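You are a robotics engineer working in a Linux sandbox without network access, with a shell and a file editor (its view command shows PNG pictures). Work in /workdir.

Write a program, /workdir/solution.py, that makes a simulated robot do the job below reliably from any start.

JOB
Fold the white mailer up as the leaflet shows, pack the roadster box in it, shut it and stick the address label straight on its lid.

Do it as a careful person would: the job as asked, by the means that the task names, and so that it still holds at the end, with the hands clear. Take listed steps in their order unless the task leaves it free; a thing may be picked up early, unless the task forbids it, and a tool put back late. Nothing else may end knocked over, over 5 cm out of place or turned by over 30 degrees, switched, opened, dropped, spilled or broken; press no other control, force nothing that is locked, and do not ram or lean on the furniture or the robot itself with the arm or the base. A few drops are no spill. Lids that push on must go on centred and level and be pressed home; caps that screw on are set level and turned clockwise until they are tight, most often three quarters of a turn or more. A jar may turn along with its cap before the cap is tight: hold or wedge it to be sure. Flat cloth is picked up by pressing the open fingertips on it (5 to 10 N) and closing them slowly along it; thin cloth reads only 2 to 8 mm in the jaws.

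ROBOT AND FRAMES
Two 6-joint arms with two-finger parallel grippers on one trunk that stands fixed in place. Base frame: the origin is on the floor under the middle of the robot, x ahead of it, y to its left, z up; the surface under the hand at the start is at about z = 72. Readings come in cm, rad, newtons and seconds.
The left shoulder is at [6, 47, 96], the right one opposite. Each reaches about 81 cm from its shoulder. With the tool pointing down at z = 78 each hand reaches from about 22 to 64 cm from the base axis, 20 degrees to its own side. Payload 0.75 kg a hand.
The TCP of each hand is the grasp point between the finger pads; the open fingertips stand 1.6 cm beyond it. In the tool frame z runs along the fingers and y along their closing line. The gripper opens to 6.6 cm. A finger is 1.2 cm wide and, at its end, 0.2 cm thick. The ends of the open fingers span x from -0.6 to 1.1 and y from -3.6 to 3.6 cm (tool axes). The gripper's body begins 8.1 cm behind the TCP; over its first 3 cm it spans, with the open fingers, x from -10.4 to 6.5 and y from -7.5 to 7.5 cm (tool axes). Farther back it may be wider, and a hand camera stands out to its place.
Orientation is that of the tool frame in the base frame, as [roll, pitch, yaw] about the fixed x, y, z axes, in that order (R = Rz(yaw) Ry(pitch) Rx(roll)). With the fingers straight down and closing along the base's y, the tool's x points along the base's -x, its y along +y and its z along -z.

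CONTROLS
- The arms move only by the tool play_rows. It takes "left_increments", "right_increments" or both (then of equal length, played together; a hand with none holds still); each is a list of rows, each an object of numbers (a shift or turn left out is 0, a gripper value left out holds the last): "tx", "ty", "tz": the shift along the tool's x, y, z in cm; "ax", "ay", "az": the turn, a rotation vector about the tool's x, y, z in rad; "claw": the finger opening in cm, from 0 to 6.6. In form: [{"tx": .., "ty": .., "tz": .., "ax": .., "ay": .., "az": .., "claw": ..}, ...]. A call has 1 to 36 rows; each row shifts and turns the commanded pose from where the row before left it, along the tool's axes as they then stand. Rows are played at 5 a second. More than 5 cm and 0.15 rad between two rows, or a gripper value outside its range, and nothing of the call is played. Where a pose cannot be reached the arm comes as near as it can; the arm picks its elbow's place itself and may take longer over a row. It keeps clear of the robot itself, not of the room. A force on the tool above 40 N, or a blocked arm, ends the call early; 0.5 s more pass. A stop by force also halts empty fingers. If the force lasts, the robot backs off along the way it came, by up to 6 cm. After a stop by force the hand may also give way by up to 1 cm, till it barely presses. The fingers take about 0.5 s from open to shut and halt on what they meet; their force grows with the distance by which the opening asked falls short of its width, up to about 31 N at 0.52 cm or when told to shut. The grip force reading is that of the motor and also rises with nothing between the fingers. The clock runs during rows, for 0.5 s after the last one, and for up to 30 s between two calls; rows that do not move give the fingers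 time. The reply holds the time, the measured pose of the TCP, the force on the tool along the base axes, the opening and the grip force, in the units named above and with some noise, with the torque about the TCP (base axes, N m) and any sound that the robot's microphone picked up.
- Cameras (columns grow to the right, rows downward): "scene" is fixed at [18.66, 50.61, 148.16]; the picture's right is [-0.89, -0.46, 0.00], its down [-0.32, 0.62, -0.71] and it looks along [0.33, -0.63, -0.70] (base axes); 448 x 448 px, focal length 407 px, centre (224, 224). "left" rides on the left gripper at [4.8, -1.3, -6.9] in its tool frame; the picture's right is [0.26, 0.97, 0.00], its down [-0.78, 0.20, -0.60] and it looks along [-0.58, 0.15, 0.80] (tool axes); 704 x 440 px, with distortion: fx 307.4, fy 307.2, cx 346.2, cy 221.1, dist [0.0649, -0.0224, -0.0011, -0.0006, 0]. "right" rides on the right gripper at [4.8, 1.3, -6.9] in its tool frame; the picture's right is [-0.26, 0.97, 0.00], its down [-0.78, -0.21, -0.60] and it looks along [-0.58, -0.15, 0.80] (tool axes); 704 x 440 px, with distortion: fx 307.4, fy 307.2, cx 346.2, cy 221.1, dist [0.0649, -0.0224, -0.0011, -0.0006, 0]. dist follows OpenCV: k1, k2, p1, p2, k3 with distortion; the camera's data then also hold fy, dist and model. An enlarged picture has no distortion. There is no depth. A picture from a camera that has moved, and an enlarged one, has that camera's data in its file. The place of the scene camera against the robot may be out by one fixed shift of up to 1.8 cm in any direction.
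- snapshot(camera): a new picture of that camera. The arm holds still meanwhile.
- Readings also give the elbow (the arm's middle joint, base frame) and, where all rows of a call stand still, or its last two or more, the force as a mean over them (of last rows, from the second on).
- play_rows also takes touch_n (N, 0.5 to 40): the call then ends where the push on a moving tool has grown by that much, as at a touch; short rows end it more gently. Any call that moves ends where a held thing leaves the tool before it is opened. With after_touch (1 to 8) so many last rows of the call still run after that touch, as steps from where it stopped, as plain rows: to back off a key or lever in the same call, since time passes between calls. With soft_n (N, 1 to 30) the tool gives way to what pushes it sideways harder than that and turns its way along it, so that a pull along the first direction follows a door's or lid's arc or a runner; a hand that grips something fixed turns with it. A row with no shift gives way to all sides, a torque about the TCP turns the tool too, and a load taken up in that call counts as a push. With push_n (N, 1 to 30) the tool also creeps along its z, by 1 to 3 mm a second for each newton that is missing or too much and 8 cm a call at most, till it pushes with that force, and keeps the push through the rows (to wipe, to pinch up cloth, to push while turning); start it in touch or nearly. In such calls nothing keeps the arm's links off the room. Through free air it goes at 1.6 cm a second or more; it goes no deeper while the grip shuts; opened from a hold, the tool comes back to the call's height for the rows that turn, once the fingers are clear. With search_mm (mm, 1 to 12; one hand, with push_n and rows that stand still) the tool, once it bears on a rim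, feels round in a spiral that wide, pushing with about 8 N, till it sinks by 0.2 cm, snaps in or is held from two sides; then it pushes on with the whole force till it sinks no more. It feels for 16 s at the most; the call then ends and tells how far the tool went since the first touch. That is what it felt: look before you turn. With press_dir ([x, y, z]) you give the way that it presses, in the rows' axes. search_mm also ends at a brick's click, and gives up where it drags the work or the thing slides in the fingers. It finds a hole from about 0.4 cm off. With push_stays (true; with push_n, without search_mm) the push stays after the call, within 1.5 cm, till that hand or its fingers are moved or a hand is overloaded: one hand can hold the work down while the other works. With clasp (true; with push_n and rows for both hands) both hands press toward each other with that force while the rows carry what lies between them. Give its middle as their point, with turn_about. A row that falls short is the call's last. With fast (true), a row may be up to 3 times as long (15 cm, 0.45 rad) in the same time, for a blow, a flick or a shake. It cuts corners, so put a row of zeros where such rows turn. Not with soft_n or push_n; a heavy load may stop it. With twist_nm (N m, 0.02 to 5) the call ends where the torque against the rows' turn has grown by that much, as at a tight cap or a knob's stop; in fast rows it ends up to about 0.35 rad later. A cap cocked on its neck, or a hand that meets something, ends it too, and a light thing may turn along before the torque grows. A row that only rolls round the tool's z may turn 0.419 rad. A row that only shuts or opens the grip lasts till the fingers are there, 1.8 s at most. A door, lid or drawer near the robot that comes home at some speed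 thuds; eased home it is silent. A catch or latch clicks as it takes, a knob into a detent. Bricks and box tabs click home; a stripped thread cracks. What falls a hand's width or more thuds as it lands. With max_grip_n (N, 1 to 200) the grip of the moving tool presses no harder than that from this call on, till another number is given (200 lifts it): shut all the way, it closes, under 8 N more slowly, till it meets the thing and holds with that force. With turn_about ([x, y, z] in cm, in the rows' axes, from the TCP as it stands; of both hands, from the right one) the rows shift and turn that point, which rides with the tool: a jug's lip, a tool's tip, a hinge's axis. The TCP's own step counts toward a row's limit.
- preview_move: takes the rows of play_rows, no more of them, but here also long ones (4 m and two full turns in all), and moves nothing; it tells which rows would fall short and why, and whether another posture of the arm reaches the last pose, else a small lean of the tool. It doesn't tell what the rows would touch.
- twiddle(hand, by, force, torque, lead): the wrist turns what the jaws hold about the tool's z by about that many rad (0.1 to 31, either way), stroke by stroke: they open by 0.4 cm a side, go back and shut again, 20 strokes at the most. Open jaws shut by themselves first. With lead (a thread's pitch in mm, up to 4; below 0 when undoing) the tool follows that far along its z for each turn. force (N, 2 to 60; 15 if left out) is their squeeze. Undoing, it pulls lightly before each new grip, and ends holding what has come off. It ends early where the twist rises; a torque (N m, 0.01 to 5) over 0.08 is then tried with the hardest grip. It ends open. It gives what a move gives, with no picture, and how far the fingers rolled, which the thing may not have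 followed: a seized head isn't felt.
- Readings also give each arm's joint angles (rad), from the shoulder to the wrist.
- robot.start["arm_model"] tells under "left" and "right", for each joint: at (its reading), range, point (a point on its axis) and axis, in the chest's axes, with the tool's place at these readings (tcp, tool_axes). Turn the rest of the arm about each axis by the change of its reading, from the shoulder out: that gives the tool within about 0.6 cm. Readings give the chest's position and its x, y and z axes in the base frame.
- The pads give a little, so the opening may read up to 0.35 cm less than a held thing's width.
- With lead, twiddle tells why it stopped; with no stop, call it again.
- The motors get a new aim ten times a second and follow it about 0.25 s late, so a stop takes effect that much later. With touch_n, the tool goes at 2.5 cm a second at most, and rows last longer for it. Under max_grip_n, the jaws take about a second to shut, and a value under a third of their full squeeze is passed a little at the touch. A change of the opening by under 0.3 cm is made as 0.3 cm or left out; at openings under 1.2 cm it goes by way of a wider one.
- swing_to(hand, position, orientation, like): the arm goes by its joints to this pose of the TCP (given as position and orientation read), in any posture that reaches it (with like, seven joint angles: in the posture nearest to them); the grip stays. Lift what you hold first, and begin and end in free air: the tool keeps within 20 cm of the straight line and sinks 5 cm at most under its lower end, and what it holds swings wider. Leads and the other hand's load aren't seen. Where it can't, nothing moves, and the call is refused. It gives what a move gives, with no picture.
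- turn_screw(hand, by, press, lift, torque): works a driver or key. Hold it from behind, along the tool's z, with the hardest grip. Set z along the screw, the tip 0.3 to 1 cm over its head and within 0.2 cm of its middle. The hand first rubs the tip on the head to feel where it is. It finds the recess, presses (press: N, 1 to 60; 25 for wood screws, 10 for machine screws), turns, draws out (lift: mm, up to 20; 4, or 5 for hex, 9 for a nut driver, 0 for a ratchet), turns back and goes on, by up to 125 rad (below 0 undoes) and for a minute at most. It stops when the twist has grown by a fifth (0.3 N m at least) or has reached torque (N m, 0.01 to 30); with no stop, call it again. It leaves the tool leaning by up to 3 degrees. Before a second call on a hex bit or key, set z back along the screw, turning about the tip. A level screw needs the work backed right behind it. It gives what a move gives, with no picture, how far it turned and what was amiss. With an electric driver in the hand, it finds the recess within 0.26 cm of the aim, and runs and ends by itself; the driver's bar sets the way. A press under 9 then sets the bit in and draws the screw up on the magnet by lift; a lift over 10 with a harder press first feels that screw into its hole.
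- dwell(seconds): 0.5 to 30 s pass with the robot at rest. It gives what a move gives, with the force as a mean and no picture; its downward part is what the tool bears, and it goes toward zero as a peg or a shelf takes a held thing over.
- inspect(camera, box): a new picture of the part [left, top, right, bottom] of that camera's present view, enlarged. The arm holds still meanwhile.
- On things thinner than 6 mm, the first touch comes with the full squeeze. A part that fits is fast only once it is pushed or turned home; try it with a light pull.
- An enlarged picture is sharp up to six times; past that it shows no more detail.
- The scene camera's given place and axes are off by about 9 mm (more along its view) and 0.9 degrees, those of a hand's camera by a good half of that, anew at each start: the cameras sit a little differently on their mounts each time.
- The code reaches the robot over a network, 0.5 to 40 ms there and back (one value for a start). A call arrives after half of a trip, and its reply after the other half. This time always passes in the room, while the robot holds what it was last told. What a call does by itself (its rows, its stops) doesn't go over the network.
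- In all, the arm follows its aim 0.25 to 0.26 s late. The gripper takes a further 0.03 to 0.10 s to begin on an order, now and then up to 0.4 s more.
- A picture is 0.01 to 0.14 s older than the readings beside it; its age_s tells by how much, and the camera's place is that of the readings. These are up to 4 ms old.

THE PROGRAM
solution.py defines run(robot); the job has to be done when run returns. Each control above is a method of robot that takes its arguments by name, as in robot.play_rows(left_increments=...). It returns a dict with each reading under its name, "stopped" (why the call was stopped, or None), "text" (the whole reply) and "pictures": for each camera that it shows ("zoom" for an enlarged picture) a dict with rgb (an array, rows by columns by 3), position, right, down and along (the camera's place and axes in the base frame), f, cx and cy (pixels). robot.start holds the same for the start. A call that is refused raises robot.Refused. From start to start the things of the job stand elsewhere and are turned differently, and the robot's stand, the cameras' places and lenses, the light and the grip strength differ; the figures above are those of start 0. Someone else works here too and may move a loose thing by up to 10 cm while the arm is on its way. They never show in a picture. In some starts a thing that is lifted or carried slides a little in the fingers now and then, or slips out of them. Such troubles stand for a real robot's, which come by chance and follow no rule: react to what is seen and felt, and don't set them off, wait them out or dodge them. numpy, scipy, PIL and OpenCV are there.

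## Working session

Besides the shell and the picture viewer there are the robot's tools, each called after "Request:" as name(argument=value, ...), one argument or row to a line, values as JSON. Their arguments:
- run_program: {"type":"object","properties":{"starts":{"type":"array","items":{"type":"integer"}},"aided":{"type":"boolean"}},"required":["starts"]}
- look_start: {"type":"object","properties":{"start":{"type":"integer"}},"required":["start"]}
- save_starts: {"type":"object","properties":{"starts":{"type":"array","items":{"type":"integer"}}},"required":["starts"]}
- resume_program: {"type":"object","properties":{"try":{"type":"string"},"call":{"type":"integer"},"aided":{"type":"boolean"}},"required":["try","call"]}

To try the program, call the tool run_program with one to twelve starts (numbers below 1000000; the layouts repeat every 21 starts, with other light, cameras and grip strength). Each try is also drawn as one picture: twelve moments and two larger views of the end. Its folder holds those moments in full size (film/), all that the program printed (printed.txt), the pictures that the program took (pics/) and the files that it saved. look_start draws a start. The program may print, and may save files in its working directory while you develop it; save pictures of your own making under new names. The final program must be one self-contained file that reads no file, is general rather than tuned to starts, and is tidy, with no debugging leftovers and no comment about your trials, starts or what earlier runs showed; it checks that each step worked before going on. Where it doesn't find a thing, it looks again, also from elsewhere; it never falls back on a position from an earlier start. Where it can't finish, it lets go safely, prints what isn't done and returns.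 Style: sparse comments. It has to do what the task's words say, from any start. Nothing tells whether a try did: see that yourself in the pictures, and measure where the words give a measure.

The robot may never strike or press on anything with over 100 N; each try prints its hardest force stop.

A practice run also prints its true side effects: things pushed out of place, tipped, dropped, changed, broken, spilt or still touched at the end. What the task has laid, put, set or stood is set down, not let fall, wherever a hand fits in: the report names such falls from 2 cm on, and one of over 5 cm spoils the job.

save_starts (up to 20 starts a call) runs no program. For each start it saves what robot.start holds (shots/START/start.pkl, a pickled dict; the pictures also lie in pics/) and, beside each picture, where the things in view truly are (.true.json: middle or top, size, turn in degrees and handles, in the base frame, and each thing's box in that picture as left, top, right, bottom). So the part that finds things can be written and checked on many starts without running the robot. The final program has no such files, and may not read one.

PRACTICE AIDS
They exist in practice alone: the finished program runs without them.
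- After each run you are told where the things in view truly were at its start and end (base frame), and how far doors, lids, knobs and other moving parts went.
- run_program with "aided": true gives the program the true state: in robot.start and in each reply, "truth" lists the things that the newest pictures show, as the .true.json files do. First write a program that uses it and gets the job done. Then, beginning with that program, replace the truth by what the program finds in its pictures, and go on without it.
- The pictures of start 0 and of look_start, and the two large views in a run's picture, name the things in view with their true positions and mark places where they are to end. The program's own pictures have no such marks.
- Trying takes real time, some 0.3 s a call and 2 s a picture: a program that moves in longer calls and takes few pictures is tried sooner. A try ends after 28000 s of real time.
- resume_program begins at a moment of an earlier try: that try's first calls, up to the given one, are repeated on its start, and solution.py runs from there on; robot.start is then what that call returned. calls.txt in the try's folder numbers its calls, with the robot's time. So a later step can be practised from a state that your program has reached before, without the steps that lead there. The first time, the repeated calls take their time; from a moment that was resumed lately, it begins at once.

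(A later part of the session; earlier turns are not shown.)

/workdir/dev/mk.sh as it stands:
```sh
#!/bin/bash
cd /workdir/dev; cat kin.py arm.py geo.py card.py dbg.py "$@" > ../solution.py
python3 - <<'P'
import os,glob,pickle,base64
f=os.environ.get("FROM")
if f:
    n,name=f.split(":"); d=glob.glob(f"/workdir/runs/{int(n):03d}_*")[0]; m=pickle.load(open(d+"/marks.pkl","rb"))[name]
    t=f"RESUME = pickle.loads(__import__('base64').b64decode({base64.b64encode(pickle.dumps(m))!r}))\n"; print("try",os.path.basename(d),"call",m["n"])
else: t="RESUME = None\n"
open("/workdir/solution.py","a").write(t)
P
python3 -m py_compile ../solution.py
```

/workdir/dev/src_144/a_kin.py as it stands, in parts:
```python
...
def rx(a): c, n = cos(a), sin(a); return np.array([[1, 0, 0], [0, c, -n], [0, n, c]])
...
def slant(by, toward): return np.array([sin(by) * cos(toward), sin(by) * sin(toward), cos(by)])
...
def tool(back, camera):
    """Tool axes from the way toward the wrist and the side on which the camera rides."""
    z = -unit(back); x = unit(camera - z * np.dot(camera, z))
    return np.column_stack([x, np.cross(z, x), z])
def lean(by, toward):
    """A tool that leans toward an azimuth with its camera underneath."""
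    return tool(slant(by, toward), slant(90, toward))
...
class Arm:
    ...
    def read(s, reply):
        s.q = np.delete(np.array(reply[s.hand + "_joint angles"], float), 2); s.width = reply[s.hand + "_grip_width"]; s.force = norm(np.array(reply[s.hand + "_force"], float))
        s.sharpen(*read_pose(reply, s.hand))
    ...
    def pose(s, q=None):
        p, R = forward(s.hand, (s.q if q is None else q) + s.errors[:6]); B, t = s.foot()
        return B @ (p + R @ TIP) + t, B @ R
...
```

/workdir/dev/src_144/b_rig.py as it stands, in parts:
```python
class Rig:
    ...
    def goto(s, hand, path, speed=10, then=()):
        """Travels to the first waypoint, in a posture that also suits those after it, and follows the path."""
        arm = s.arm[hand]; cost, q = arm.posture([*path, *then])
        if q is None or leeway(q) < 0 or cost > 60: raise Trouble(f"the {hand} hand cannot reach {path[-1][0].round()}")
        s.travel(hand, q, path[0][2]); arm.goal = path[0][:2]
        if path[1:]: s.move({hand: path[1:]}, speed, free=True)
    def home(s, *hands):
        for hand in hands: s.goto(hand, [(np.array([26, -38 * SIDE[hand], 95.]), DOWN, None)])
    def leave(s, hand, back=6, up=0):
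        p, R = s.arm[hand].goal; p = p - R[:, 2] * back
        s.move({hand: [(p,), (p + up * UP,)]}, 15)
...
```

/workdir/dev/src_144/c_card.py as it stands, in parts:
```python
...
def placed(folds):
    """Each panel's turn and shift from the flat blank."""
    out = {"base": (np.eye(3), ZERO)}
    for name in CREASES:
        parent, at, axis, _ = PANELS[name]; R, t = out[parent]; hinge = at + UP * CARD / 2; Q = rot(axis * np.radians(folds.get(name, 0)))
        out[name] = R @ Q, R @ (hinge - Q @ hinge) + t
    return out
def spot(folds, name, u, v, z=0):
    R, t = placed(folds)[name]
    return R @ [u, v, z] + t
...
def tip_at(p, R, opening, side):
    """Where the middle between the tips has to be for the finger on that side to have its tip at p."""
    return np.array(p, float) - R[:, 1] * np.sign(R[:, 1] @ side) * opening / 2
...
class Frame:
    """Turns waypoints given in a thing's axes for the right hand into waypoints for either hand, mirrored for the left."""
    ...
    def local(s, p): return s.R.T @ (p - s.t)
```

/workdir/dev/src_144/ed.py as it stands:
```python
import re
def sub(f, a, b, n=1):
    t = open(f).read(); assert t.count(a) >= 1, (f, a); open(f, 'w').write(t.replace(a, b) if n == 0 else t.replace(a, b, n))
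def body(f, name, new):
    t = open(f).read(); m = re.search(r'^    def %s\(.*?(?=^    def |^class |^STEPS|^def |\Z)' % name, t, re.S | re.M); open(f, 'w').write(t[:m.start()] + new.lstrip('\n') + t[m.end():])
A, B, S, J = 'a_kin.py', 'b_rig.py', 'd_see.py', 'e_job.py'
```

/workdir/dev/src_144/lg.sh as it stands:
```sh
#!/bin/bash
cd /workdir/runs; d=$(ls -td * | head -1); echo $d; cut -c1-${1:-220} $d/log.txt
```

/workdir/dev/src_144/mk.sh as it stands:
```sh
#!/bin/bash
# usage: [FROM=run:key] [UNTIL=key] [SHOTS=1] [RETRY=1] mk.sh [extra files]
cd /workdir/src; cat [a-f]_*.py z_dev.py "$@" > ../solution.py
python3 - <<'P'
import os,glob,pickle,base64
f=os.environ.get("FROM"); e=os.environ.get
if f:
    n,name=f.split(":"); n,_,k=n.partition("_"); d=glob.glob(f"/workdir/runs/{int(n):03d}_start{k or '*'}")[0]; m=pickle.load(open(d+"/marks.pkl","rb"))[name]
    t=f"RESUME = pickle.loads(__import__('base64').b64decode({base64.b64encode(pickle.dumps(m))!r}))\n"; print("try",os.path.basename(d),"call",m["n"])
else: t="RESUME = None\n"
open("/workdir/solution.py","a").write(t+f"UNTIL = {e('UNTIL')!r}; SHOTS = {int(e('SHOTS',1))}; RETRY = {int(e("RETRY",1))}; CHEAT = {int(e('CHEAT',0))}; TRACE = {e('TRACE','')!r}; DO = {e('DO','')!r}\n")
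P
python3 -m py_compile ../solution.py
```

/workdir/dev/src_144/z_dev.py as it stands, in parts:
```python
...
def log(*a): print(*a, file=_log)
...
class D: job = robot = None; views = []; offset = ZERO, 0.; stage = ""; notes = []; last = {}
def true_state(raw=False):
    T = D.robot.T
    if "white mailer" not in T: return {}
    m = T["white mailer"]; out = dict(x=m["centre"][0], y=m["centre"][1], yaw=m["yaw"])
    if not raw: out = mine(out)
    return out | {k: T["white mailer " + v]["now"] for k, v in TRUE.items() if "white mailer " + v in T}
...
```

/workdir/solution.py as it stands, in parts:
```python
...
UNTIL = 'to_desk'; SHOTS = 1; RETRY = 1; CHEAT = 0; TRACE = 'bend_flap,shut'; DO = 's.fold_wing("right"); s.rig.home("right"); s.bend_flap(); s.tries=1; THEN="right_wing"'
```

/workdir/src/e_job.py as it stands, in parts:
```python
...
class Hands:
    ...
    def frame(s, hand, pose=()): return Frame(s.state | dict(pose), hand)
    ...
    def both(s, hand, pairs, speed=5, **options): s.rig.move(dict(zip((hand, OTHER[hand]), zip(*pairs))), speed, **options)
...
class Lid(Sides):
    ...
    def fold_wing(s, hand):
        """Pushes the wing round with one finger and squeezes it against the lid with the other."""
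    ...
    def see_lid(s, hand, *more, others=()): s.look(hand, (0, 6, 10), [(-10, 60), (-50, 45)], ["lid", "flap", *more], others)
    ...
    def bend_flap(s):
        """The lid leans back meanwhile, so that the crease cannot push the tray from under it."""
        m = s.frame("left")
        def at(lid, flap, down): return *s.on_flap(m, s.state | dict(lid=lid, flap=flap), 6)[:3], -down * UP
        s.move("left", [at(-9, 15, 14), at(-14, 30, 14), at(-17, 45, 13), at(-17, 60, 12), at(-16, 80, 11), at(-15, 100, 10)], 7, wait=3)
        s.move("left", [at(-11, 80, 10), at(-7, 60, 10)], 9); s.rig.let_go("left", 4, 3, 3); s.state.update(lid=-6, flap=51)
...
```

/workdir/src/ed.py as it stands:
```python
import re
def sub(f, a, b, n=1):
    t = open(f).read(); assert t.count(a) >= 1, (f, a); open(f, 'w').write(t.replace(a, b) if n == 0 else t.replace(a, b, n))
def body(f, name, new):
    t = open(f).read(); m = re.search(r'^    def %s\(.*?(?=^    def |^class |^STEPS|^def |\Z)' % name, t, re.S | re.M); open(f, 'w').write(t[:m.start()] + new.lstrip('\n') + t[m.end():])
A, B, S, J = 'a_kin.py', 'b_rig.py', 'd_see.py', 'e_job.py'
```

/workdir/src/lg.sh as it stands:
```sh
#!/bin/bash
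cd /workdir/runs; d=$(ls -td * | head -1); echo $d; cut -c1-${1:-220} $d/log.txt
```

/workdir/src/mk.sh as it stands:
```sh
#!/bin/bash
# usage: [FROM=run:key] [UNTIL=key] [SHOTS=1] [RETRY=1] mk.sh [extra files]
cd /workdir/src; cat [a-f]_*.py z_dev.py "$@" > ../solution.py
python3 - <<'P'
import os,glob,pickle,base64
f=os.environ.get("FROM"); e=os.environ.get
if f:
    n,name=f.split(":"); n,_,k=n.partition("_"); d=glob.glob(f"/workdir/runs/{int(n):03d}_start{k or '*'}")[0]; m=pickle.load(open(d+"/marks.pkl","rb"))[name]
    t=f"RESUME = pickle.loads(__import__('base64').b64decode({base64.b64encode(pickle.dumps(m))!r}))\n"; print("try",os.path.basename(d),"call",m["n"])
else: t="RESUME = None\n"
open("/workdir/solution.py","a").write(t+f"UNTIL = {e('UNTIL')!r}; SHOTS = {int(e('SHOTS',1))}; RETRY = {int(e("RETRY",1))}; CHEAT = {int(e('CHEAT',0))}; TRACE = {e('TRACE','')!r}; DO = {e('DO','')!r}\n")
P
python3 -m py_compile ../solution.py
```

```bash
cd /workdir/src; ./lg.sh 200
```

```text
147_start10
  [707] fold_wing right: x=35.2 y=0.5 yaw=-88 F=90 B=90 lid=8 flap=2 LFE=89 LBE=89 LW=90 LO=89 LT=82 LI=97 RFE=89 RBE=89 RW=90 RO=90 RT=80 RI=99
     711 bend_flap l [4. 5.8 15.1] e[-0. -0.1 0.1] w0.2 x=35.4 yaw=-87 lid=-2 flap=95 
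     712 bend_flap l [4.2 4.5 15.9] e[0.2 -0.3 -0.3] w0.2 y=0.8 lid=-4 flap=57 
== right_wing @715 sim 1020 real 66 cpu 1
  fit 721 r2.4 0.38 x=35.3+0.10 y=0.8-0.04 yaw=-87-1.1 LBE=89-5 LW=90+3 LT=82+10 LI=97-5 RT=80+15 RI=99-30 | lid=-5 flap=48 RW=93
== shut @721 sim 1027 real 76 cpu 3
  fit 725 r2.4 0.35 x=35.3+0.18 y=0.8-0.04 yaw=-87-1.0 LBE=89-5 LW=90+4 LT=82+10 LI=97-5 RT=80+15 RI=99-30 | lid=-5 flap=51
     732 shut r [4.7 5.5 2.1] e[0.2 -0.2 -0.7] w0.0 x=35.1 yaw=-88 flap=48 
     737 shut l [0.5 5.7 17.5] e[0. 0. -0.2] w4.0 | r [4.5 5.6 2.8] e[-0. -0.1 0. ] w0.0 lid=-2 flap=52 
     738 shut l [0.5 3.6 15.9] e[-0. -0.4 -0.5] w4.0 | r [4.5 5.6 2.9] e[-0. -0.1 0.1] w0.0 lid=12 flap=70 
     739 shut l [0.5 1.2 14.1] e[0. -0.6 -0.4] w3.5 | r [4.4 5.6 2.9] e[-0.1 -0.1 0.1] w0.0 x=35.4 lid=27 flap=81 
     740 shut l [0.5 -0.4 12.9] e[0. -0.4 0.4] w3.0 | r [4.4 5.6 2.9] e[-0.1 -0.1 0.1] w0.0 lid=37 flap=86 
     741 shut l [0.5 -1.7 10.8] e[-0. -0.5 0.5] w3.0 | r [4.6 6. 3.1] e[0.1 0.3 0.3] w0.0 x=36.0 y=0.6 yaw=-91 lid=52 
     742 shut l [0.8 -2.5 7.9] e[0.3 -0.7 -0.8] w3.1 | r [4.8 6.1 3.1] e[0.3 0.4 0.3] w0.0 x=36.4 yaw=-93 lid=70 flap=90 
     743 shut l [0.8 -2.7 6.9] e[0.3 -0.6 -0.6] w3.1 | r [4.8 6.1 3.1] e[0.3 0.4 0.3] w0.0 yaw=-94 F=91 lid=76 flap=84 
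     744 shut l [0.9 -2.6 6.1] e[0.4 -0.5 -0.4] w3.9 | r [4.8 6. 3.2] e[0.3 0.4 0.4] w0.0 yaw=-95 B=91 lid=81 flap=78 
     745 shut l [0.7 -2.5 5.7] e[0.2 -0.4 -0. ] w4.5 | r [4.7 5.9 3.1] e[0.2 0.3 0.3] w0.0 lid=82 flap=75 
     746 shut l [0.8 -3.5 5.5] e[0.1 -0.3 -0.6] w5.5 | r [4.7 5.6 2.8] e[0.2 -0.1 -0. ] w0.0 x=36.1 yaw=-96 flap=49 
     747 shut l [0.9 -3.5 5.1] e[0.2 -0.1 0.4] w5.5 | r [4.7 5.6 2.7] e[0.2 -0.1 -0.1] w0.0 lid=87 flap=22 
  fit 758 r2.4 0.32 x=35.8+0.18 y=0.8+0.07 yaw=-96-0.8 F=91-4 flap=40+28 LBE=89-4 LW=90+4 LT=82+10 LI=97-5 RT=80+15 RI=98-30 | lid=50 flap=69
     764 shut r [4.6 5.6 2.2] e[0.1 -0. -0.6] w0.0 x=35.8 y=0.8 lid=51 flap=40 
     769 shut l [0.4 -3.4 10.6] e[-0.1 -0.2 -0. ] w4.7 | r [4.5 5.7 3. ] e[-0. 0. 0.2] w0.0 x=36.0 lid=56 flap=55 
     770 shut l [0.5 -3.1 9.9] e[0. 0.1 -0.1] w4.7 | r [4.5 5.5 3. ] e[-0. -0.1 0.2] w0.0 yaw=-97 lid=61 flap=57 
     771 shut l [0.6 -3. 9. ] e[0.1 -0.1 -0.4] w4.2 | r [4.5 5.5 3.1] e[-0. -0.2 0.3] w0.0 yaw=-99 lid=66 flap=70 
     772 shut l [0.8 -2.8 8.1] e[0.3 -0.3 -0.7] w3.6 | r [4.6 5.8 3.1] e[0.1 0.1 0.3] w0.0 x=36.5 yaw=-101 B=90 lid=70 flap=79 
     773 shut l [0.9 -2.7 7.6] e[0.4 -0.6 -1.1] w3.3 | r [4.8 5.9 3.1] e[0.3 0.3 0.3] w0.0 x=36.7 yaw=-102 lid=74 flap=82 
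     774 shut l [0.8 -2.6 7.5] e[0.3 -0.7 -1.1] w3.2 | r [4.8 6. 3.1] e[0.3 0.3 0.3] w0.0 flap=85 
     775 shut l [0.8 -2.8 6.6] e[0.3 -0.6 -0.8] w3.2 | r [4.8 6.1 3. ] e[0.3 0.4 0.2] w0.0 x=36.9 y=0.6 yaw=-103 lid=78 flap=81 
     776 shut l [0.8 -2.7 6.1] e[0.3 -0.5 -0.3] w3.7 | r [4.8 6. 3. ] e[0.3 0.4 0.2] w0.0 lid=81 flap=77 
     777 shut l [0.7 -2.5 5.8] e[0.2 -0.3 0.1] w4.6 | r [4.8 5.9 2.9] e[0.3 0.3 0.1] w0.0 yaw=-104 B=92 lid=82 flap=74 
     778 shut l [0.8 -3.5 5.6] e[0.1 -0.3 -0.6] w5.5 | r [4.7 5.5 2.7] e[0.2 -0.2 -0.1] w0.0 x=36.5 yaw=-105 flap=48 
     779 shut l [0.8 -3.5 5.1] e[0.1 -0.1 0.4] w5.5 | r [4.7 5.5 2.6] e[0.2 -0.2 -0.2] w0.0 lid=87 flap=24 
  fit 791 r2.4 0.37 x=36.1+0.17 y=1.0-0.01 yaw=-105-0.8 F=91-4 LBE=89-4 LW=90+4 LT=82+10 LI=97-5 RT=81+15 RI=98-30 | lid=51 flap=42
     798 shut r [4.6 5.7 2.6] e[0.1 0. -0.2] w0.0 x=36.1 y=1.0 lid=52 flap=40 
     803 shut l [0.5 -4. 11.6] e[0. -0. 0.] w3.8 | r [4.5 5.6 2.8] e[0. -0.1 -0. ] w0.0 flap=42 
     804 shut l [0.4 -3.3 9.9] e[-0.1 -0. -0.1] w4.6 | r [4.5 5.3 2.8] e[0. -0.3 -0. ] w0.0 yaw=-106 lid=61 flap=59 
     805 shut l [0.5 -3. 8.9] e[0. -0.1 -0.4] w4.2 | r [4.6 5.4 2.8] e[0.1 -0.3 -0. ] w0.0 x=36.3 yaw=-109 B=90 lid=68 flap=65 
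     806 shut l [0.7 -2.9 8. ] e[0.2 -0.3 -0.9] w3.6 | r [4.7 5.7 2.8] e[0.2 0. -0. ] w0.0 x=36.6 yaw=-111 lid=75 flap=71 
     807 shut l [0.8 -2.6 7.6] e[0.3 -0.5 -1.1] w3.3 | r [4.8 6. 2.8] e[0.3 0.3 -0. ] w0.0 x=37.0 yaw=-112 lid=78 flap=72 
     808 shut l [0.9 -2.6 7.5] e[0.4 -0.7 -1.1] w3.2 | r [4.8 6. 2.8] e[0.3 0.4 -0. ] w0.0 yaw=-113 
     809 shut l [0.9 -2.7 6.5] e[0.4 -0.5 -0.9] w3.2 | r [4.9 6.1 2.8] e[0.4 0.4 -0. ] w0.0 x=37.3 y=0.7 lid=81 flap=75 
     810 shut l [0.8 -2.6 6.1] e[0.3 -0.4 -0.2] w3.7 | r [4.9 6. 2.8] e[0.4 0.4 -0. ] w0.0 lid=83 flap=70 
     811 shut l [0.6 -2.4 5.8] e[0.1 -0.2 0.2] w4.5 | r [4.9 6. 2.7] e[0.4 0.4 -0.1] w0.0 y=0.5 F=92 B=92 flap=67 
     812 shut l [0.7 -3.4 5.7] e[0.1 -0.4 -0.6] w5.5 | r [4.8 5.4 2.5] e[0.3 -0.2 -0.3] w0.0 x=36.7 y=0.7 yaw=-115 F=91 lid=82 flap=48 
     813 shut l [0.7 -3.3 5.1] e[0.2 -0.1 0.5] w5.4 | r [4.8 5.4 2.5] e[0.3 -0.2 -0.3] w0.0 lid=87 flap=26 
  fit 827 r2.4 0.36 x=36.3+0.05 y=1.1+0.09 yaw=-115-1.7 F=91-4 LBE=89-4 LW=90+4 LT=82+10 LI=97-5 RT=81+15 RI=98-30 | lid=51 flap=43
     834 shut r [4.5 5.6 2.9] e[-0. -0. 0.1] w0.0 x=36.2 y=1.1 lid=53 flap=40 
     839 shut l [0.5 -4.1 11.4] e[-0. 0. -0.1] w3.8 | r [4.6 5.5 2.8] e[0.1 -0.1 0. ] w0.0 yaw=-116 flap=45 
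     840 shut l [0.5 -3.1 9.9] e[0. 0.1 -0. ] w4.6 | r [4.7 5.3 2.9] e[0.2 -0.4 0.1] w0.0 yaw=-118 lid=62 flap=57 
     841 shut l [0.6 -2.8 9. ] e[0.1 0.1 -0.3] w4.3 | r [4.6 5.3 3. ] e[0.1 -0.3 0.2] w0.0 x=36.4 y=1.3 yaw=-121 B=90 lid=69 
     842 shut l [0.8 -2.3 8.3] e[0.3 0.2 -0.5] w3.5 | r [4.6 5.1 3.1] e[0.1 -0.5 0.3] w0.0 x=36.9 y=1.5 yaw=-127 lid=75 flap=48 
     843 shut l [0.8 -2. 8. ] e[0.3 0.1 -0.7] w3.2 | r [4.6 5. 3. ] e[0.1 -0.6 0.2] w0.0 yaw=-128 
     844 shut l [0.8 -1.9 7.9] e[0.3 0. -0.7] w3.2 | r [4.6 5. 3. ] e[0.1 -0.6 0.2] w0.0 lid=76 
     845 shut l [0.7 -2. 7.1] e[0.2 0.2 -0.3] w3.2 | r [4.6 4.9 3. ] e[0.1 -0.7 0.2] w0.0 x=36.7 lid=81 
     846 shut l [0.6 -1.9 6.4] e[0.1 0.3 0. ] w3.8 | r [4.6 4.9 3. ] e[0.1 -0.8 0.2] w0.0 B=91 lid=86 flap=43 
     847 shut l [0.6 -1.7 6.4] e[0.1 0.5 0.8] w4.4 | r [4.6 4.8 3. ] e[0.1 -0.9 0.2] w0.0 lid=87 flap=30 
     848 shut l [0.6 -3. 6.1] e[0. -0.5 -0.7] w5.5 | r [4.8 5.1 2.6] e[0.3 -0.6 -0.2] w0.0 x=36.0 y=1.7 yaw=-129 lid=84 flap=37 
     849 shut l [0.3 -3. 5.7] e[-0.3 -0.1 1. ] w5.5 | r [4.8 5.1 2.5] e[0.3 -0.6 -0.3] w0.0 B=90 lid=89 flap=13 
  fit 860 r2.4 0.35 x=35.8+0.17 y=1.9-0.10 yaw=-129-1.0 F=91-3 LBE=89-5 LW=90+4 LO=90+3 LT=82+10 LI=97-5 RT=81+15 RI=98-30 | lid=52 flap=35
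     866 shut r [4.3 5.6 3.4] e[-0.2 -0. 0.6] w0.0 x=35.8 y=1.9 B=91 lid=54 flap=32 
     871 shut l [0.5 -4.3 11.5] e[0. 0.1 -0.1] w3.5 | r [4.4 5.6 3.4] e[-0.1 -0.1 0.6] w0.0 flap=36 
     872 shut l [0.5 -3.2 9.9] e[0. 0. -0.1] w4.6 | r [4.5 5.4 3.4] e[-0. -0.2 0.6] w0.0 yaw=-130 lid=63 flap=51 
     873 shut l [0.5 -2.8 9.1] e[0. 0.1 -0.2] w4.2 | r [4.4 5.1 3.5] e[-0.1 -0.5 0.7] w0.0 y=2.1 yaw=-133 lid=71 flap=43 
     874 shut l [0.6 -2.5 8.4] e[0.1 0.1 -0.4] w3.4 | r [4.4 4.9 3.5] e[-0.1 -0.7 0.7] w0.0 yaw=-134 lid=73 
     875 shut l [0.7 -2.3 8. ] e[0.2 -0.2 -0.7] w3.1 | r [4.1 5.1 3.7] e[-0.4 -0.6 0.9] w0.0 lid=75 
     876 shut l [0.6 -2.1 8. ] e[0.1 -0.2 -0.6] w3.1 | r [4.1 5.1 3.7] e[-0.4 -0.6 0.9] w0.0  
     877 shut l [0.5 -2.1 7. ] e[0. 0. -0.3] w3.4 | r [4.2 4.9 3.8] e[-0.3 -0.8 1. ] w0.0 lid=81 
     878 shut l [0.4 -2. 6.4] e[-0.1 0.2 0. ] w3.8 | r [4.1 4.8 3.8] e[-0.4 -0.8 1. ] w0.0 lid=86 flap=39 
     879 shut l [0.4 -1.8 6.3] e[-0.1 0.4 0.8] w4.5 | r [4.1 4.8 3.8] e[-0.4 -0.9 1. ] w0.0 x=35.6 lid=87 flap=25 
     880 shut l [0.4 -3. 6.1] e[-0. -0.5 -0.8] w5.5 | r [4. 5.2 3.9] e[-0.5 -0.4 1.1] w0.0 x=35.2 y=2.5 lid=85 flap=32 
     881 shut l [0.5 -2.9 5.6] e[0.1 0.1 1. ] w5.5 | r [3.9 5.3 3.9] e[-0.6 -0.4 1.1] w0.0 B=90 lid=90 flap=-4 
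  fit 895 r2.4 0.32 x=34.7+0.09 y=2.9-0.09 yaw=-135-0.9 flap=15+6 LBE=89-5 LW=90+4 LT=82+10 LI=97-5 RT=81+15 RI=98-30 | lid=53 flap=22
     902 shut r [4.4 5.7 3. ] e[-0.1 0. 0.2] w0.0 x=34.7 y=2.9 yaw=-135 B=91 lid=54 flap=15 
     907 shut l [0.6 -4.5 12. ] e[0.1 0. -0.1] w2.7 | r [4.3 5.6 2.9] e[-0.2 -0. 0.1] w0.0 lid=56 flap=18 
     908 shut l [0.4 -3.1 10.1] e[-0.1 0.1 -0. ] w4.6 | r [4.3 5.4 2.9] e[-0.2 -0.3 0.1] w0.0 yaw=-136 lid=66 flap=20 
     909 shut l [0.4 -2.7 9.3] e[-0.1 0.1 -0.2] w4.1 | r [4.4 5.1 3. ] e[-0.1 -0.6 0.2] w0.0 x=34.5 y=3.1 yaw=-137 lid=70 
     910 shut l [0.5 -2.5 8.5] e[-0. -0. -0.4] w3.4 | r [4.4 5. 3. ] e[-0.1 -0.7 0.2] w0.0 lid=72 
     911 shut l [0.5 -2.2 8.2] e[-0. -0.2 -0.5] w3.1 | r [4.4 5. 3.1] e[-0.1 -0.7 0.3] w0.0  
     912 shut l [0.6 -2. 8.1] e[0.1 -0.2 -0.6] w3.1 | r [4.4 5. 3.1] e[-0.1 -0.7 0.3] w0.0 lid=73 
     913 shut l [0.4 -2.1 7.1] e[-0.1 0. -0.4] w3.4 | r [4.2 5. 3.3] e[-0.3 -0.7 0.5] w0.0 lid=81 
     914 shut l [0.3 -2. 6.2] e[-0.2 0.1 -0.2] w3.7 | r [4.2 4.9 3.3] e[-0.3 -0.7 0.5] w0.0 lid=87 
     915 shut l [0.3 -1.8 6.3] e[-0.2 0.3 0.6] w4.3 | r [4.2 4.9 3.3] e[-0.3 -0.8 0.5] w0.0 flap=11 
     916 shut l [0.3 -3.1 6.1] e[-0. -0.5 -0.7] w5.4 | r [4. 5.2 3.4] e[-0.5 -0.5 0.6] w0.0 x=34.1 y=3.6 yaw=-136 lid=85 flap=15 
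     917 shut l [0.4 -3. 5.6] e[0. -0. 0.9] w5.4 | r [4. 5.2 3.5] e[-0.5 -0.5 0.7] w0.0 B=90 lid=90 flap=-4 
STOPPED  SystemError('gave up')
     l tip [ 0.06 -3.22 12.34] err [-0.27  0.2   0.7 ] w 5.42
     r tip [34.65 23.1  23.04] err [-0.04 -0.06  0.04] w 0.0
  [923] stop: x=33.7 y=4.0 yaw=-137 B=91 lid=55 flap=14
```

```bash
cd /workdir/runs; for d in $(grep -l " shut l " */log.txt | tail -9 | head -8); do echo $d; grep " shut l " $d | head -12 | sed -E 's/\| r \[[^]]*\]/| r/' | cut -c6-130; done | tail -75
```

```text
117_start5/log.txt
509 shut l [0.5 -1.5 9.9] e[-0. 0.6 0.4] w2.6 | r e[-0. -0.2 -0. ] w0.0 x=27.9 y=-1.6 B=91 lid=43 flap=127 LW=18 LT=95 RW=13 
510 shut l [0.5 -2.6 6.5] e[-0. -0.4 -3.1] w3.3 | r e[-0. -0.3 0. ] w0.0 lid=68 flap=128 LW=-10 LI=85 RW=-10 RT=95 RI=85
118_start5/log.txt
530 shut l [0.7 -2.4 9.3] e[0.2 -0.3 -0.3] w2.5 | r e[0.2 0.1 0.1] w0.0 x=29.6 y=-1.2 yaw=-91 lid=60 flap=110 LW=-1 LT=95 RW=
531 shut l [0.7 -2.9 5.9] e[0.2 -0.8 -3.7] w3.4 | r e[0.2 0.1 0.1] w0.0 lid=80 flap=105 LW=-18 LI=85 RW=-18
120_start5/log.txt
540 shut l [0.4 -2.5 10.2] e[-0.1 -0.1 0.9] w2.8 | r e[0.1 0. 0.1] w0.0 x=35.5 y=-1.1 lid=54 flap=100
541 shut l [0.6 -3. 5.6] e[0.1 -0. -0. ] w3.7 | r e[0.2 0. 0.1] w0.0 x=35.7 yaw=-93 lid=82 flap=102
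542 shut l [0.7 -4.2 5.4] e[0.1 -0.1 -0.5] w5.5 | r e[0.1 -0.4 -0.2] w0.0 x=35.2 y=-0.9 yaw=-95 lid=84 flap=95
543 shut l [0.9 -4.4 4.4] e[0.3 -0.2 -0.2] w5.5 | r e[0.1 -0.4 -0.3] w0.0 B=91 lid=92 flap=88
127_start9/log.txt
571 shut l [0.5 -2.6 9.4] e[0. -0.2 0.1] w2.6 | r e[-0. -0. 0.2] w0.0 x=36.2 y=-0.3 yaw=-96 B=91 lid=56 flap=100 
572 shut l [0.3 -2.8 7.1] e[-0.2 0.2 1.5] w3.7 | r e[0. -0. 0.1] w0.0 yaw=-97 F=92 lid=66 flap=101 
573 shut l [0.3 -4.4 7. ] e[-0. -0.5 -0.5] w5.5 | r e[0. -0.6 -0.2] w0.0 x=35.8 yaw=-99 F=90 lid=71 
574 shut l [0.5 -4.9 4.4] e[0.2 -0.4 -0.2] w5.5 | r e[0.1 -0.6 -0.3] w0.0 x=35.6 y=-0.0 lid=92 flap=88 
128_start9/log.txt
570 shut l [0.5 5.4 16.7] e[-0. -0.1 -0.2] w3.2 | r e[-0. -0. -0.] w0.0 lid=0 flap=52 
571 shut l [0.6 4.1 16. ] e[0.1 0.2 0.1] w3.5 | r e[-0. -0. 0.] w0.0 lid=9 flap=60 
572 shut l [0.7 2.1 15. ] e[0.2 0.1 0.3] w2.9 | r e[-0.1 -0. 0. ] w0.0 lid=18 flap=73 
573 shut l [0.6 -0.2 13.2] e[0.1 -0.3 0.3] w2.4 | r e[-0.1 -0. 0.1] w0.0 x=35.9 y=-0.2 lid=32 flap=84 
574 shut l [0.5 -1.6 11.2] e[-0. -0.3 0.4] w2.4 | r e[-0. 0.1 0.2] w0.0 y=-0.5 lid=46 flap=94 
575 shut l [0.4 -2.2 9.8] e[-0.1 -0.2 0.6] w2.5 | r e[0.1 0.1 0.2] w0.0 x=36.1 lid=55 flap=105 
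576 shut l [0.6 -2.7 7.5] e[0.1 -0.3 -0.3] w2.5 | r e[0.1 0.2 0.3] w0.0 yaw=-99 lid=69 flap=112 
577 shut l [0.6 -2.7 6.4] e[0.1 -0.2 -0.4] w2.9 | r e[0.1 0.1 0.3] w0.0 lid=76 flap=110 
578 shut l [0.6 -2.6 5.6] e[0.1 -0.1 -0.1] w3.8 | r e[0. 0.1 0.2] w0.0 B=91 lid=81 flap=101 
579 shut l [0.7 -3.8 5.5] e[0.1 -0.2 -0.4] w5.6 | r e[0.1 -0.4 -0.2] w0.0 x=35.5 yaw=-100 flap=96 
580 shut l [0.9 -4. 4.4] e[0.3 -0.3 -0.2] w5.6 | r e[0.1 -0.5 -0.3] w0.0 y=-0.2 lid=92 flap=88 
129_start9/log.txt
570 shut l [0.5 5.2 16.8] e[-0. -0.1 -0.7] w3.5 | r e[-0. 0. 0.1] w0.0 yaw=-97 flap=58 
571 shut l [0.6 3.7 16.3] e[0.1 0.1 0.2] w4.1 | r e[-0. 0. 0.1] w0.0 lid=9 flap=60 
572 shut l [0.7 1.6 14.7] e[0.2 -0.1 0.2] w3.5 | r e[-0.1 0. 0.1] w0.0 lid=18 flap=80 
573 shut l [0.6 -0.3 12.5] e[0.1 -0.3 0.1] w3.0 | r e[-0.1 0. 0.1] w0.0 x=35.9 y=-0.2 lid=32 flap=94 
574 shut l [0.6 -1.6 10.3] e[0.1 -0.4 -0. ] w3.0 | r e[-0. 0.1 0.2] w0.0 lid=47 flap=104 
575 shut l [0.7 -2.1 8.7] e[0.2 -0.3 0. ] w3.0 | r e[-0. 0.2 0.2] w0.0 x=36.1 yaw=-98 lid=58 flap=110 
576 shut l [0.7 -2.3 7.1] e[0.2 -0.2 -0.4] w3.4 | r e[0. 0.1 0.3] w0.0 B=91 lid=68 flap=113 
577 shut l [0.8 -2.1 6.2] e[0.3 -0. -0.2] w3.8 | r e[0. -0. 0.2] w0.0 yaw=-99 lid=74 flap=115 
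578 shut l [0.8 -2.1 5.5] e[0.3 0.1 -0.2] w4.5 | r e[0. -0.2 0.1] w0.0 x=35.9 yaw=-100 lid=75 flap=111 
579 shut l [0.7 -3. 5.7] e[0. -0.2 -0.3] w5.5 | r e[0.1 -0.4 -0.2] w0.0 x=35.7 lid=79 flap=98 
580 shut l [0.9 -3.2 4.4] e[0.1 -0.3 -0.2] w5.5 | r e[0.1 -0.4 -0.2] w0.0 lid=91 flap=88 
147_start10/log.txt
737 shut l [0.5 5.7 17.5] e[0. 0. -0.2] w4.0 | r e[-0. -0.1 0. ] w0.0 lid=-2 flap=52 
738 shut l [0.5 3.6 15.9] e[-0. -0.4 -0.5] w4.0 | r e[-0. -0.1 0.1] w0.0 lid=12 flap=70 
739 shut l [0.5 1.2 14.1] e[0. -0.6 -0.4] w3.5 | r e[-0.1 -0.1 0.1] w0.0 x=35.4 lid=27 flap=81 
740 shut l [0.5 -0.4 12.9] e[0. -0.4 0.4] w3.0 | r e[-0.1 -0.1 0.1] w0.0 lid=37 flap=86 
741 shut l [0.5 -1.7 10.8] e[-0. -0.5 0.5] w3.0 | r e[0.1 0.3 0.3] w0.0 x=36.0 y=0.6 yaw=-91 lid=52 
742 shut l [0.8 -2.5 7.9] e[0.3 -0.7 -0.8] w3.1 | r e[0.3 0.4 0.3] w0.0 x=36.4 yaw=-93 lid=70 flap=90 
743 shut l [0.8 -2.7 6.9] e[0.3 -0.6 -0.6] w3.1 | r e[0.3 0.4 0.3] w0.0 yaw=-94 F=91 lid=76 flap=84 
744 shut l [0.9 -2.6 6.1] e[0.4 -0.5 -0.4] w3.9 | r e[0.3 0.4 0.4] w0.0 yaw=-95 B=91 lid=81 flap=78 
745 shut l [0.7 -2.5 5.7] e[0.2 -0.4 -0. ] w4.5 | r e[0.2 0.3 0.3] w0.0 lid=82 flap=75 
746 shut l [0.8 -3.5 5.5] e[0.1 -0.3 -0.6] w5.5 | r e[0.2 -0.1 -0. ] w0.0 x=36.1 yaw=-96 flap=49 
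747 shut l [0.9 -3.5 5.1] e[0.2 -0.1 0.4] w5.5 | r e[0.2 -0.1 -0.1] w0.0 lid=87 flap=22 
769 shut l [0.4 -3.4 10.6] e[-0.1 -0.2 -0. ] w4.7 | r e[-0. 0. 0.2] w0.0 x=36.0 lid=56 flap=55 
```

```bash
cd /workdir/src; cat > x7.py <<'E'
def shut(s):
    s.see_lid("left", others=[dict(lid=0, flap=50), dict(lid=50, flap=44), dict(lid=91.4, flap=88)])
    if s.state["lid"] > 86: return True
    if s.tries: raise SystemError("failed")
    s.rig.home("left")
    m = s.frame("right"); R = lean(55, 30); p = np.array([U0, 5.65, 2.8]); arm = s.arm["left"]
    s.rig.goto("right", [m(p + [3, 4, 5], R, 0), m(p + 1.5 * V, R), m(p, R)], 8); stop = s.arm["right"].goal; m = s.frame("left")
    def axes(lid): return placed(s.state | dict(lid=lid))["lid"]
    def at(lid, flap, inward=0, down=0, wider=0, out=0):
        by = np.interp(lid, BY[0], BY[1]); R = tool(slant(by, -90), U); across = rx(by)[:, 1]; Q, t = axes(lid)
        tip = spot(s.state | dict(lid=lid, flap=flap), "flap", -U1, 20.22 + RR); opening = min(5, (t - tip) @ Q[:, 2] / (Q[:, 2] @ across)) + wider
        push = Q @ [0, -inward, down]; shove = max(0, push[1] + .3 * push[2]) * np.array([-.07 * (U0 - U1), 1, 0])
        return m(tip + across * opening / 2 - out * R[:, 2], R, opening, push + shove * U), (*stop, None, m.R @ -shove)
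    lid, flap = s.state["lid"], s.state["flap"]
    path = [at(lid, flap, 0, 0, 1.5)] + [at(max(min(lid + 10, 52), a), *more) for a, *more in PATH]
    s.rig.goto("left", [at(lid, flap - 12, 0, 0, 1.5, 2)[0]], then=[own for own, _ in path + [at(77, 112)]])
    def note():
        T = true_state(); p, R = arm.pose(); tip = Frame(T, "left").local(tip_at(p, R, arm.width, -m.R[:, 1])); Q, t = placed(T)["flap"]; q = Q.T @ (tip - t)
        log(f"        r={q[1] - 20.22:.2f} n={q[2]:.2f} d={np.hypot(tip[1] - 5.26, tip[2] - 4.95):.2f} tilt={D.robot.T['white mailer']['tilt']} edge={spot(T, 'flap', 0, 24.3)[1:]}")
    for x in path: s.both("left", [x]); note()
    inward = np.clip(8 + 2 * (m.local(arm.pose()[0]) - m.local(arm.goal[0])) @ axes(52)[0][:, 1], 5, 11)
    for x in (at(61, 126, inward, 3), at(68, 124, inward, 3), at(73, 118, inward - 1, 4)): s.both("left", [x]); note()
    p, R = arm.pose(); hinge = np.array([0, 5.26, 4.95]); rear = m.local(tip_at(p, R, arm.width, -m.R[:, 1])) - hinge; now = np.degrees(np.arctan2(-rear[1], rear[2]))
    def on(lid, by, opening, down):
        R = tool(slant(by, -90), U)
        return m(tip_at(rx(lid - now) @ rear + hinge, R, opening, V), R, opening, down * axes(lid)[0][:, 2]), stop
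    s.both("left", [on(now, 12, arm.claw + .6, 5), on(now + 1, 6, 5.5, 6)], 2)
    s.both("left", [on(84, 6, 5.5, 9), on(90, 6, 5.5, 14), on(90, 6, 5.5, 22)], 3, wait=3)
    s.rig.leave("left", 4, 3); s.rig.leave("right", 6, 4); s.rig.home("right"); s.state.update(lid=91, flap=88)
STEPS = [(n, shut if f.__name__ == "shut" else f) for n, f in STEPS]
U0, U1, RR = 4.5, 2, 3.3
BY = [-8, 15, 25, 60], [24, 14, 14, 22]
PATH = ((-20, 62, 2, 0, 1.2), (20, 78, 5, 1, .8), (32, 96, 7.5, 2, .3), (42, 114, 8.5, 3), (52, 126, 8.5, 3))
E
grep -n "rear = " e_job.py | cut -c1-200; FROM=144_10:fold_wing_right DO='s.fold_wing("right"); s.rig.home("right"); s.bend_flap(); THEN="shut"' TRACE=shut UNTIL=to_desk ./mk.sh x7.py
```

```text
408:        p, R = arm.pose(); hinge = np.array([0, 5.26, 4.95]); rear = m.local(tip_at(p, R, arm.width, -m.R[:, 1])) - hinge; now = np.degrees(np.arctan2(-rear[1], rear[2]))
try 144_start10 call 692
```

```bash
cd /workdir/src; sed -i 's/tip = Frame(T, "left").local(tip_at(p, R, arm.width, -m.R\[:, 1\]))/tip = Frame(T, "left").local(tip_at(p, R, arm.width, m.R[:, 1]))/' x7.py; FROM=144_10:fold_wing_right DO='s.fold_wing("right"); s.rig.home("right"); s.bend_flap(); THEN="shut"' TRACE=shut UNTIL=to_desk ./mk.sh x7.py
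```

```text
try 144_start10 call 692
```

Request:
resume_program(
  try="144_start10",
  call=692,
  aided=true,
)

```text
start 10: the program ran to its end; ended at 1075 s after 65 calls; force stops 0; side effects: none; picture: runs/148_start10/film.png
truly, at the start (base frame, cm): white mailer middle [42.3, -16.0, 72.1], turned -102.0 degrees; roadster box middle [48.9, 16.5, 73.7], turned -46.0 degrees; white mailer inside top [42.7, -16.1, 72.3], turned -102.0 degrees; address label middle [53.9, -44.5, 79.5], turned -69.0 degrees; white mailer left front ear middle [37.1, -3.9, 72.1], turned to -0.0 degrees (shut 90.0, open 0.0); white mailer left wall top middle [45.1, -2.3, 72.1], turned to 0.0 degrees (shut 90.0, open 0.0); white mailer left outer wall middle [44.5, -5.0, 72.1], turned to -0.0 degrees (shut 90.0, open 0.0); white mailer left inner wall middle [45.6, 0.3, 72.1], turned to 0.0 degrees (shut 90.0, open 0.0); white mailer front wall middle [34.8, -14.5, 72.1], turned to 0.0 degrees (shut 90.0, open 0.0); white mailer right inner wall middle [39.0, -32.3, 72.1], turned to 0.0 degrees (shut 90.0, open 0.0); white mailer right wall top middle [39.5, -29.7, 72.1], turned to 0.0 degrees (shut 90.0, open 0.0); white mailer right outer wall middle [40.0, -27.0, 72.1], turned to -0.0 degrees (shut 90.0, open 0.0); white mailer left back ear middle [51.8, -7.0, 72.1], turned to 0.0 degrees (shut 90.0, open 0.0); white mailer right back ear middle [47.5, -28.0, 72.1], turned to 0.0 degrees (shut 90.0, open 0.0); white mailer right front ear middle [32.8, -25.0, 72.1], turned to -0.0 degrees (shut 90.0, open 0.0); white mailer back wall middle [49.8, -17.5, 72.1], turned to -0.0 degrees (shut 90.0, open 0.0)
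truly, at the end (base frame, cm): white mailer middle [34.5, 2.1, 72.1], turned -88.0 degrees; address label middle [53.9, -44.5, 79.5], turned -69.0 degrees; white mailer tuck flap middle [31.0, 2.0, 83.5], turned to 75.6 degrees (shut 90.0, open 0.0); white mailer lid middle [36.2, 2.1, 80.7], turned to 40.8 degrees (shut 90.0, open 0.0); white mailer left lid wing middle [34.6, 9.8, 79.7], turned to 89.7 degrees (shut 90.0, open 0.0); white mailer left wall top middle [34.2, 10.6, 77.0], turned to 82.3 degrees (shut 90.0, open 0.0); white mailer left inner wall middle [34.2, 10.2, 74.7], turned to 96.8 degrees (shut 90.0, open 0.0); white mailer left outer wall middle [34.2, 10.9, 74.6], turned to 89.5 degrees (shut 90.0, open 0.0); white mailer back wall middle [39.7, 2.2, 74.6], turned to 91.3 degrees (shut 90.0, open 0.0); white mailer front wall middle [29.2, 1.9, 74.5], turned to 89.7 degrees (shut 90.0, open 0.0); white mailer right wall top middle [34.7, -6.4, 77.0], turned to 80.5 degrees (shut 90.0, open 0.0); white mailer right outer wall middle [34.7, -6.8, 74.6], turned to 89.5 degrees (shut 90.0, open 0.0); label feeder middle [57.9, -43.0, 75.7], turned -69.0 degrees
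truly, parts that move: white mailer left front ear turns from 90 (shut) to 0 (open) degrees: -0 at the start, -0 to -0 on the way, -0 at the end; white mailer left wall top turns from 90 (shut) to 0 (open) degrees: 0 at the start, 0 to 82.3 on the way, 82.3 at the end; white mailer left outer wall turns from 90 (shut) to 0 (open) degrees: -0 at the start, -0 to 89.5 on the way, 89.5 at the end; white mailer left inner wall turns from 90 (shut) to 0 (open) degrees: 0 at the start, 0 to 96.8 on the way, 96.8 at the end; white mailer front wall turns from 90 (shut) to 0 (open) degrees: 0 at the start, 0 to 89.7 on the way, 89.7 at the end; white mailer right inner wall turns from 90 (shut) to 0 (open) degrees: 0 at the start, 0 to 98.6 on the way, 98.6 at the end; white mailer right wall top turns from 90 (shut) to 0 (open) degrees: 0 at the start, 0 to 80.5 on the way, 80.5 at the end; white mailer right outer wall turns from 90 (shut) to 0 (open) degrees: -0 at the start, -0 to 89.5 on the way, 89.5 at the end
```

```bash
cd /workdir/src; ./lg.sh 200 | tail -n +3 | sed -E 's/\| r \[[^]]*\]/| r/'
```

```text
== shut @715 sim 1020 real 60 cpu 1
  fit 721 r2.4 0.37 x=35.4+0.09 y=0.8+0.01 yaw=-87-1.1 LBE=89-5 LW=90+4 LT=82+10 LI=97-5 RT=80+15 RI=99-30 | lid=-5 flap=48
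     728 shut r [4.7 5.5 2.1] e[0.2 -0.2 -0.7] w0.0 x=35.1 y=0.9 lid=-4 flap=48 
     733 shut l [-2. 5.5 18.3] e[0. -0. -0.1] w4.3 | r e[-0.1 -0.1 0. ] w0.0 flap=50 
        r=2.99 n=-0.33 d=12.58 tilt=0 edge=[ 2.9  17.96]
     734 shut l [-2. 3. 17.2] e[-0. -0.1 0.1] w4.3 | r e[-0.1 -0.1 0. ] w0.0 yaw=-89 lid=9 flap=54 
        r=2.67 n=-0.22 d=12.18 tilt=0 edge=[-0.   16.94]
     735 shut l [-1.9 0.3 14.9] e[0.1 0.1 0.4] w4.3 | r e[-0.1 -0.1 0.1] w0.0 lid=22 flap=70 
        r=2.59 n=-0.10 d=11.52 tilt=0 edge=[-2.85 14.2 ]
     736 shut l [-1.9 -1.2 12.3] e[0.1 -0. 0.3] w4.0 | r e[-0.1 -0.1 0.1] w0.0 x=35.4 yaw=-87 lid=35 flap=89 
        r=2.61 n=-0.06 d=10.78 tilt=0 edge=[-4.22 10.91]
     737 shut l [-1.8 -1.8 9.1] e[0.2 -0.3 -0.8] w3.5 | r e[-0.1 -0.1 0.2] w0.0 yaw=-88 lid=49 flap=117 
        r=2.97 n=-0.09 d=9.50 tilt=0 edge=[-3.68  7.47]
     738 shut l [-1.8 -1.4 8. ] e[0.2 0.1 -0.4] w3.4 | r e[-0.1 -0.1 0.2] w0.0 B=91 lid=54 flap=131 
        r=3.30 n=-0.06 d=8.67 tilt=0 edge=[-2.92  6.63]
     739 shut l [-1.8 -1.3 7. ] e[0.2 0.4 -0.1] w3.9 | r e[-0.1 -0.2 0.2] w0.0 lid=59 flap=132 
        r=3.66 n=-0.07 d=8.50 tilt=0 edge=[-2.97  5.89]
     740 shut l [-1.6 -1.1 6.2] e[0.4 0.6 0. ] w4.3 | r e[-0. -0.4 -0.1] w0.0 yaw=-89 lid=64 flap=135 
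        r=4.05 n=-0.03 d=8.09 tilt=0 edge=[-2.79  5.31]
     741 shut l [-1.6 -0.9 5.5] e[0.4 0.9 0.1] w4.9 | r e[-0. -0.4 -0.1] w0.0 lid=67 flap=133 
        r=4.27 n=-0.05 d=8.20 tilt=0 edge=[-2.96  4.78]
     742 shut l [-1.7 -1.3 6.4] e[-0. 0.1 0.2] w5.7 | r e[0. -0.4 -0.3] w0.0 x=35.2 yaw=-90 lid=64 flap=123 
     743 shut l [-1.7 -1.4 5.8] e[-0. 0.2 1.2] w6.0 | r e[0.1 -0.3 -0.4] w0.0 yaw=-89 lid=74 flap=121 
  fit 754 r2.4 0.37 x=35.3+0.08 y=1.2+0.09 yaw=-88-1.4 LBE=89-4 LW=90+3 LT=82+10 LI=97-5 RT=80+15 RI=99-30 | lid=41 flap=75
STOPPED shut:1266 < attempt:1111 SystemError('failed')
     l tip [ 5.42 -0.19 24.92] err [-0.13  0.07 -0.03] w 6.59
     r tip [39.08 -9.75 22.99] err [-0.08  0.02 -0.01] w 0.0
  [755] stop: y=1.2 yaw=-88 lid=41 flap=76
```

```bash
cd /workdir/src; cat > /tmp/e.py <<'E'
exec(open('ed.py').read())
F='x7.py'
sub(F, '''    inward = np.clip(8 + 2 * (m.local(arm.pose()[0]) - m.local(arm.goal[0])) @ axes(52)[0][:, 1], 5, 11)
    for x in (at(61, 126, inward, 3), at(68, 124, inward, 3), at(73, 118, inward - 1, 4)): s.both("left", [x]); note()
''', '''    inward = 7.5
    for lid, flap, down in END:
        short = m.R.T @ (arm.pose()[0] - arm.goal[0]) - m.R.T @ (s.arm["right"].pose()[0] - stop[0]) * V
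        inward = np.clip(inward + 2 * short @ axes(lid)[0][:, 1], 4, 12); s.both("left", [at(lid, flap, inward, down)]); note(); log("       ", inward)
''')
sub(F, 'U0, U1, RR = 4.5, 2, 3.3', 'U0, U1, RR = 4.5, 2, 3.1; DX = DZ = 0\nEND = ((52, 118, 3), (61, 119, 3), (68, 118, 3), (73, 114, 4))')
sub(F, '(32, 96, 7.5, 2, .3), (42, 114, 8.5, 3), (52, 126, 8.5, 3))', '(32, 96, 7, 2, .3), (42, 111, 7.5, 3))')
sub(F, 'm = s.frame("left")\n', 'm = s.frame("left"); m.t = m.t + [DX, 0, DZ]\n')
E
python3 /tmp/e.py; cat > t7.sh <<'E'
FROM=144_10:fold_wing_right DO='s.fold_wing("right"); s.rig.home("right"); s.bend_flap(); THEN="shut"' TRACE=shut UNTIL=to_desk ./mk.sh x7.py <(echo "$1")
E
cat > l7.sh <<'E'
./lg.sh 200 | grep -v bend_flap| tail -n +4 | sed -E 's/\| r \[[^]]*\]/| r/; s/ LBE.*\|/|/' | tr '\n' '~' | sed -E 's/ *~ {8}/  /g; s/ +/ /g' | tr '~' '\n'
E
bash t7.sh ""
```

```text
try 144_start10 call 692
```

Request:
resume_program(
  try="144_start10",
  call=692,
  aided=true,
)

```text
start 10: the program ran to its end; ended at 1073 s after 65 calls; force stops 0; side effects: none; picture: runs/149_start10/film.png
truly, at the start (base frame, cm): white mailer middle [42.3, -16.0, 72.1], turned -102.0 degrees; roadster box middle [48.9, 16.5, 73.7], turned -46.0 degrees; white mailer inside top [42.7, -16.1, 72.3], turned -102.0 degrees; address label middle [53.9, -44.5, 79.5], turned -69.0 degrees; white mailer left front ear middle [37.1, -3.9, 72.1], turned to -0.0 degrees (shut 90.0, open 0.0); white mailer left wall top middle [45.1, -2.3, 72.1], turned to 0.0 degrees (shut 90.0, open 0.0); white mailer left outer wall middle [44.5, -5.0, 72.1], turned to -0.0 degrees (shut 90.0, open 0.0); white mailer left inner wall middle [45.6, 0.3, 72.1], turned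 to 0.0 degrees (shut 90.0, open 0.0); white mailer front wall middle [34.8, -14.5, 72.1], turned to 0.0 degrees (shut 90.0, open 0.0); white mailer right inner wall middle [39.0, -32.3, 72.1], turned to 0.0 degrees (shut 90.0, open 0.0); white mailer right wall top middle [39.5, -29.7, 72.1], turned to 0.0 degrees (shut 90.0, open 0.0); white mailer right outer wall middle [40.0, -27.0, 72.1], turned to -0.0 degrees (shut 90.0, open 0.0); white mailer left back ear middle [51.8, -7.0, 72.1], turned to 0.0 degrees (shut 90.0, open 0.0); white mailer right back ear middle [47.5, -28.0, 72.1], turned to 0.0 degrees (shut 90.0, open 0.0); white mailer right front ear middle [32.8, -25.0, 72.1], turned to -0.0 degrees (shut 90.0, open 0.0); white mailer back wall middle [49.8, -17.5, 72.1], turned to -0.0 degrees (shut 90.0, open 0.0)
truly, at the end (base frame, cm): white mailer middle [34.5, 2.1, 72.1], turned -90.0 degrees; white mailer inside top [34.9, 2.1, 72.3], turned -90.0 degrees; address label middle [53.9, -44.5, 79.5], turned -69.0 degrees; white mailer left wall top middle [34.5, 10.7, 77.0], turned to 82.3 degrees (shut 90.0, open 0.0); white mailer lid middle [34.5, 2.1, 77.3], turned to 84.6 degrees (shut 90.0, open 0.0); white mailer left lid wing middle [34.3, 9.8, 75.6], turned to 89.7 degrees (shut 90.0, open 0.0); white mailer left inner wall middle [34.5, 10.3, 74.7], turned to 96.8 degrees (shut 90.0, open 0.0); white mailer tuck flap middle [29.5, 2.2, 75.6], turned to 94.5 degrees (shut 90.0, open 0.0); white mailer left outer wall middle [34.5, 11.0, 74.6], turned to 89.5 degrees (shut 90.0, open 0.0); white mailer back wall middle [39.6, 2.1, 74.6], turned to 91.5 degrees (shut 90.0, open 0.0); white mailer front wall middle [29.2, 2.2, 74.5],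 turned to 89.3 degrees (shut 90.0, open 0.0); white mailer right wall top middle [34.4, -6.4, 77.0], turned to 80.5 degrees (shut 90.0, open 0.0); white mailer right lid wing middle [34.2, -5.6, 75.6], turned to 89.3 degrees (shut 90.0, open 0.0); white mailer right inner wall middle [34.4, -6.0, 74.7], turned to 98.5 degrees (shut 90.0, open 0.0); white mailer right outer wall middle [34.4, -6.7, 74.6], turned to 89.5 degrees (shut 90.0, open 0.0); label feeder middle [57.9, -43.0, 75.7], turned -69.0 degrees
truly, parts that move: white mailer left front ear turns from 90 (shut) to 0 (open) degrees: -0 at the start, -0 to -0 on the way, -0 at the end; white mailer left wall top turns from 90 (shut) to 0 (open) degrees: 0 at the start, 0 to 82.3 on the way, 82.3 at the end; white mailer left outer wall turns from 90 (shut) to 0 (open) degrees: -0 at the start, -0 to 89.5 on the way, 89.5 at the end; white mailer left inner wall turns from 90 (shut) to 0 (open) degrees: 0 at the start, 0 to 96.8 on the way, 96.8 at the end; white mailer front wall turns from 90 (shut) to 0 (open) degrees: 0 at the start, 0 to 89.7 on the way, 89.3 at the end; white mailer right inner wall turns from 90 (shut) to 0 (open) degrees: 0 at the start, 0 to 98.6 on the way, 98.5 at the end; white mailer right wall top turns from 90 (shut) to 0 (open) degrees: 0 at the start, 0 to 80.5 on the way, 80.5 at the end; white mailer right outer wall turns from 90 (shut) to 0 (open) degrees: -0 at the start, -0 to 89.5 on the way, 89.5 at the end
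```

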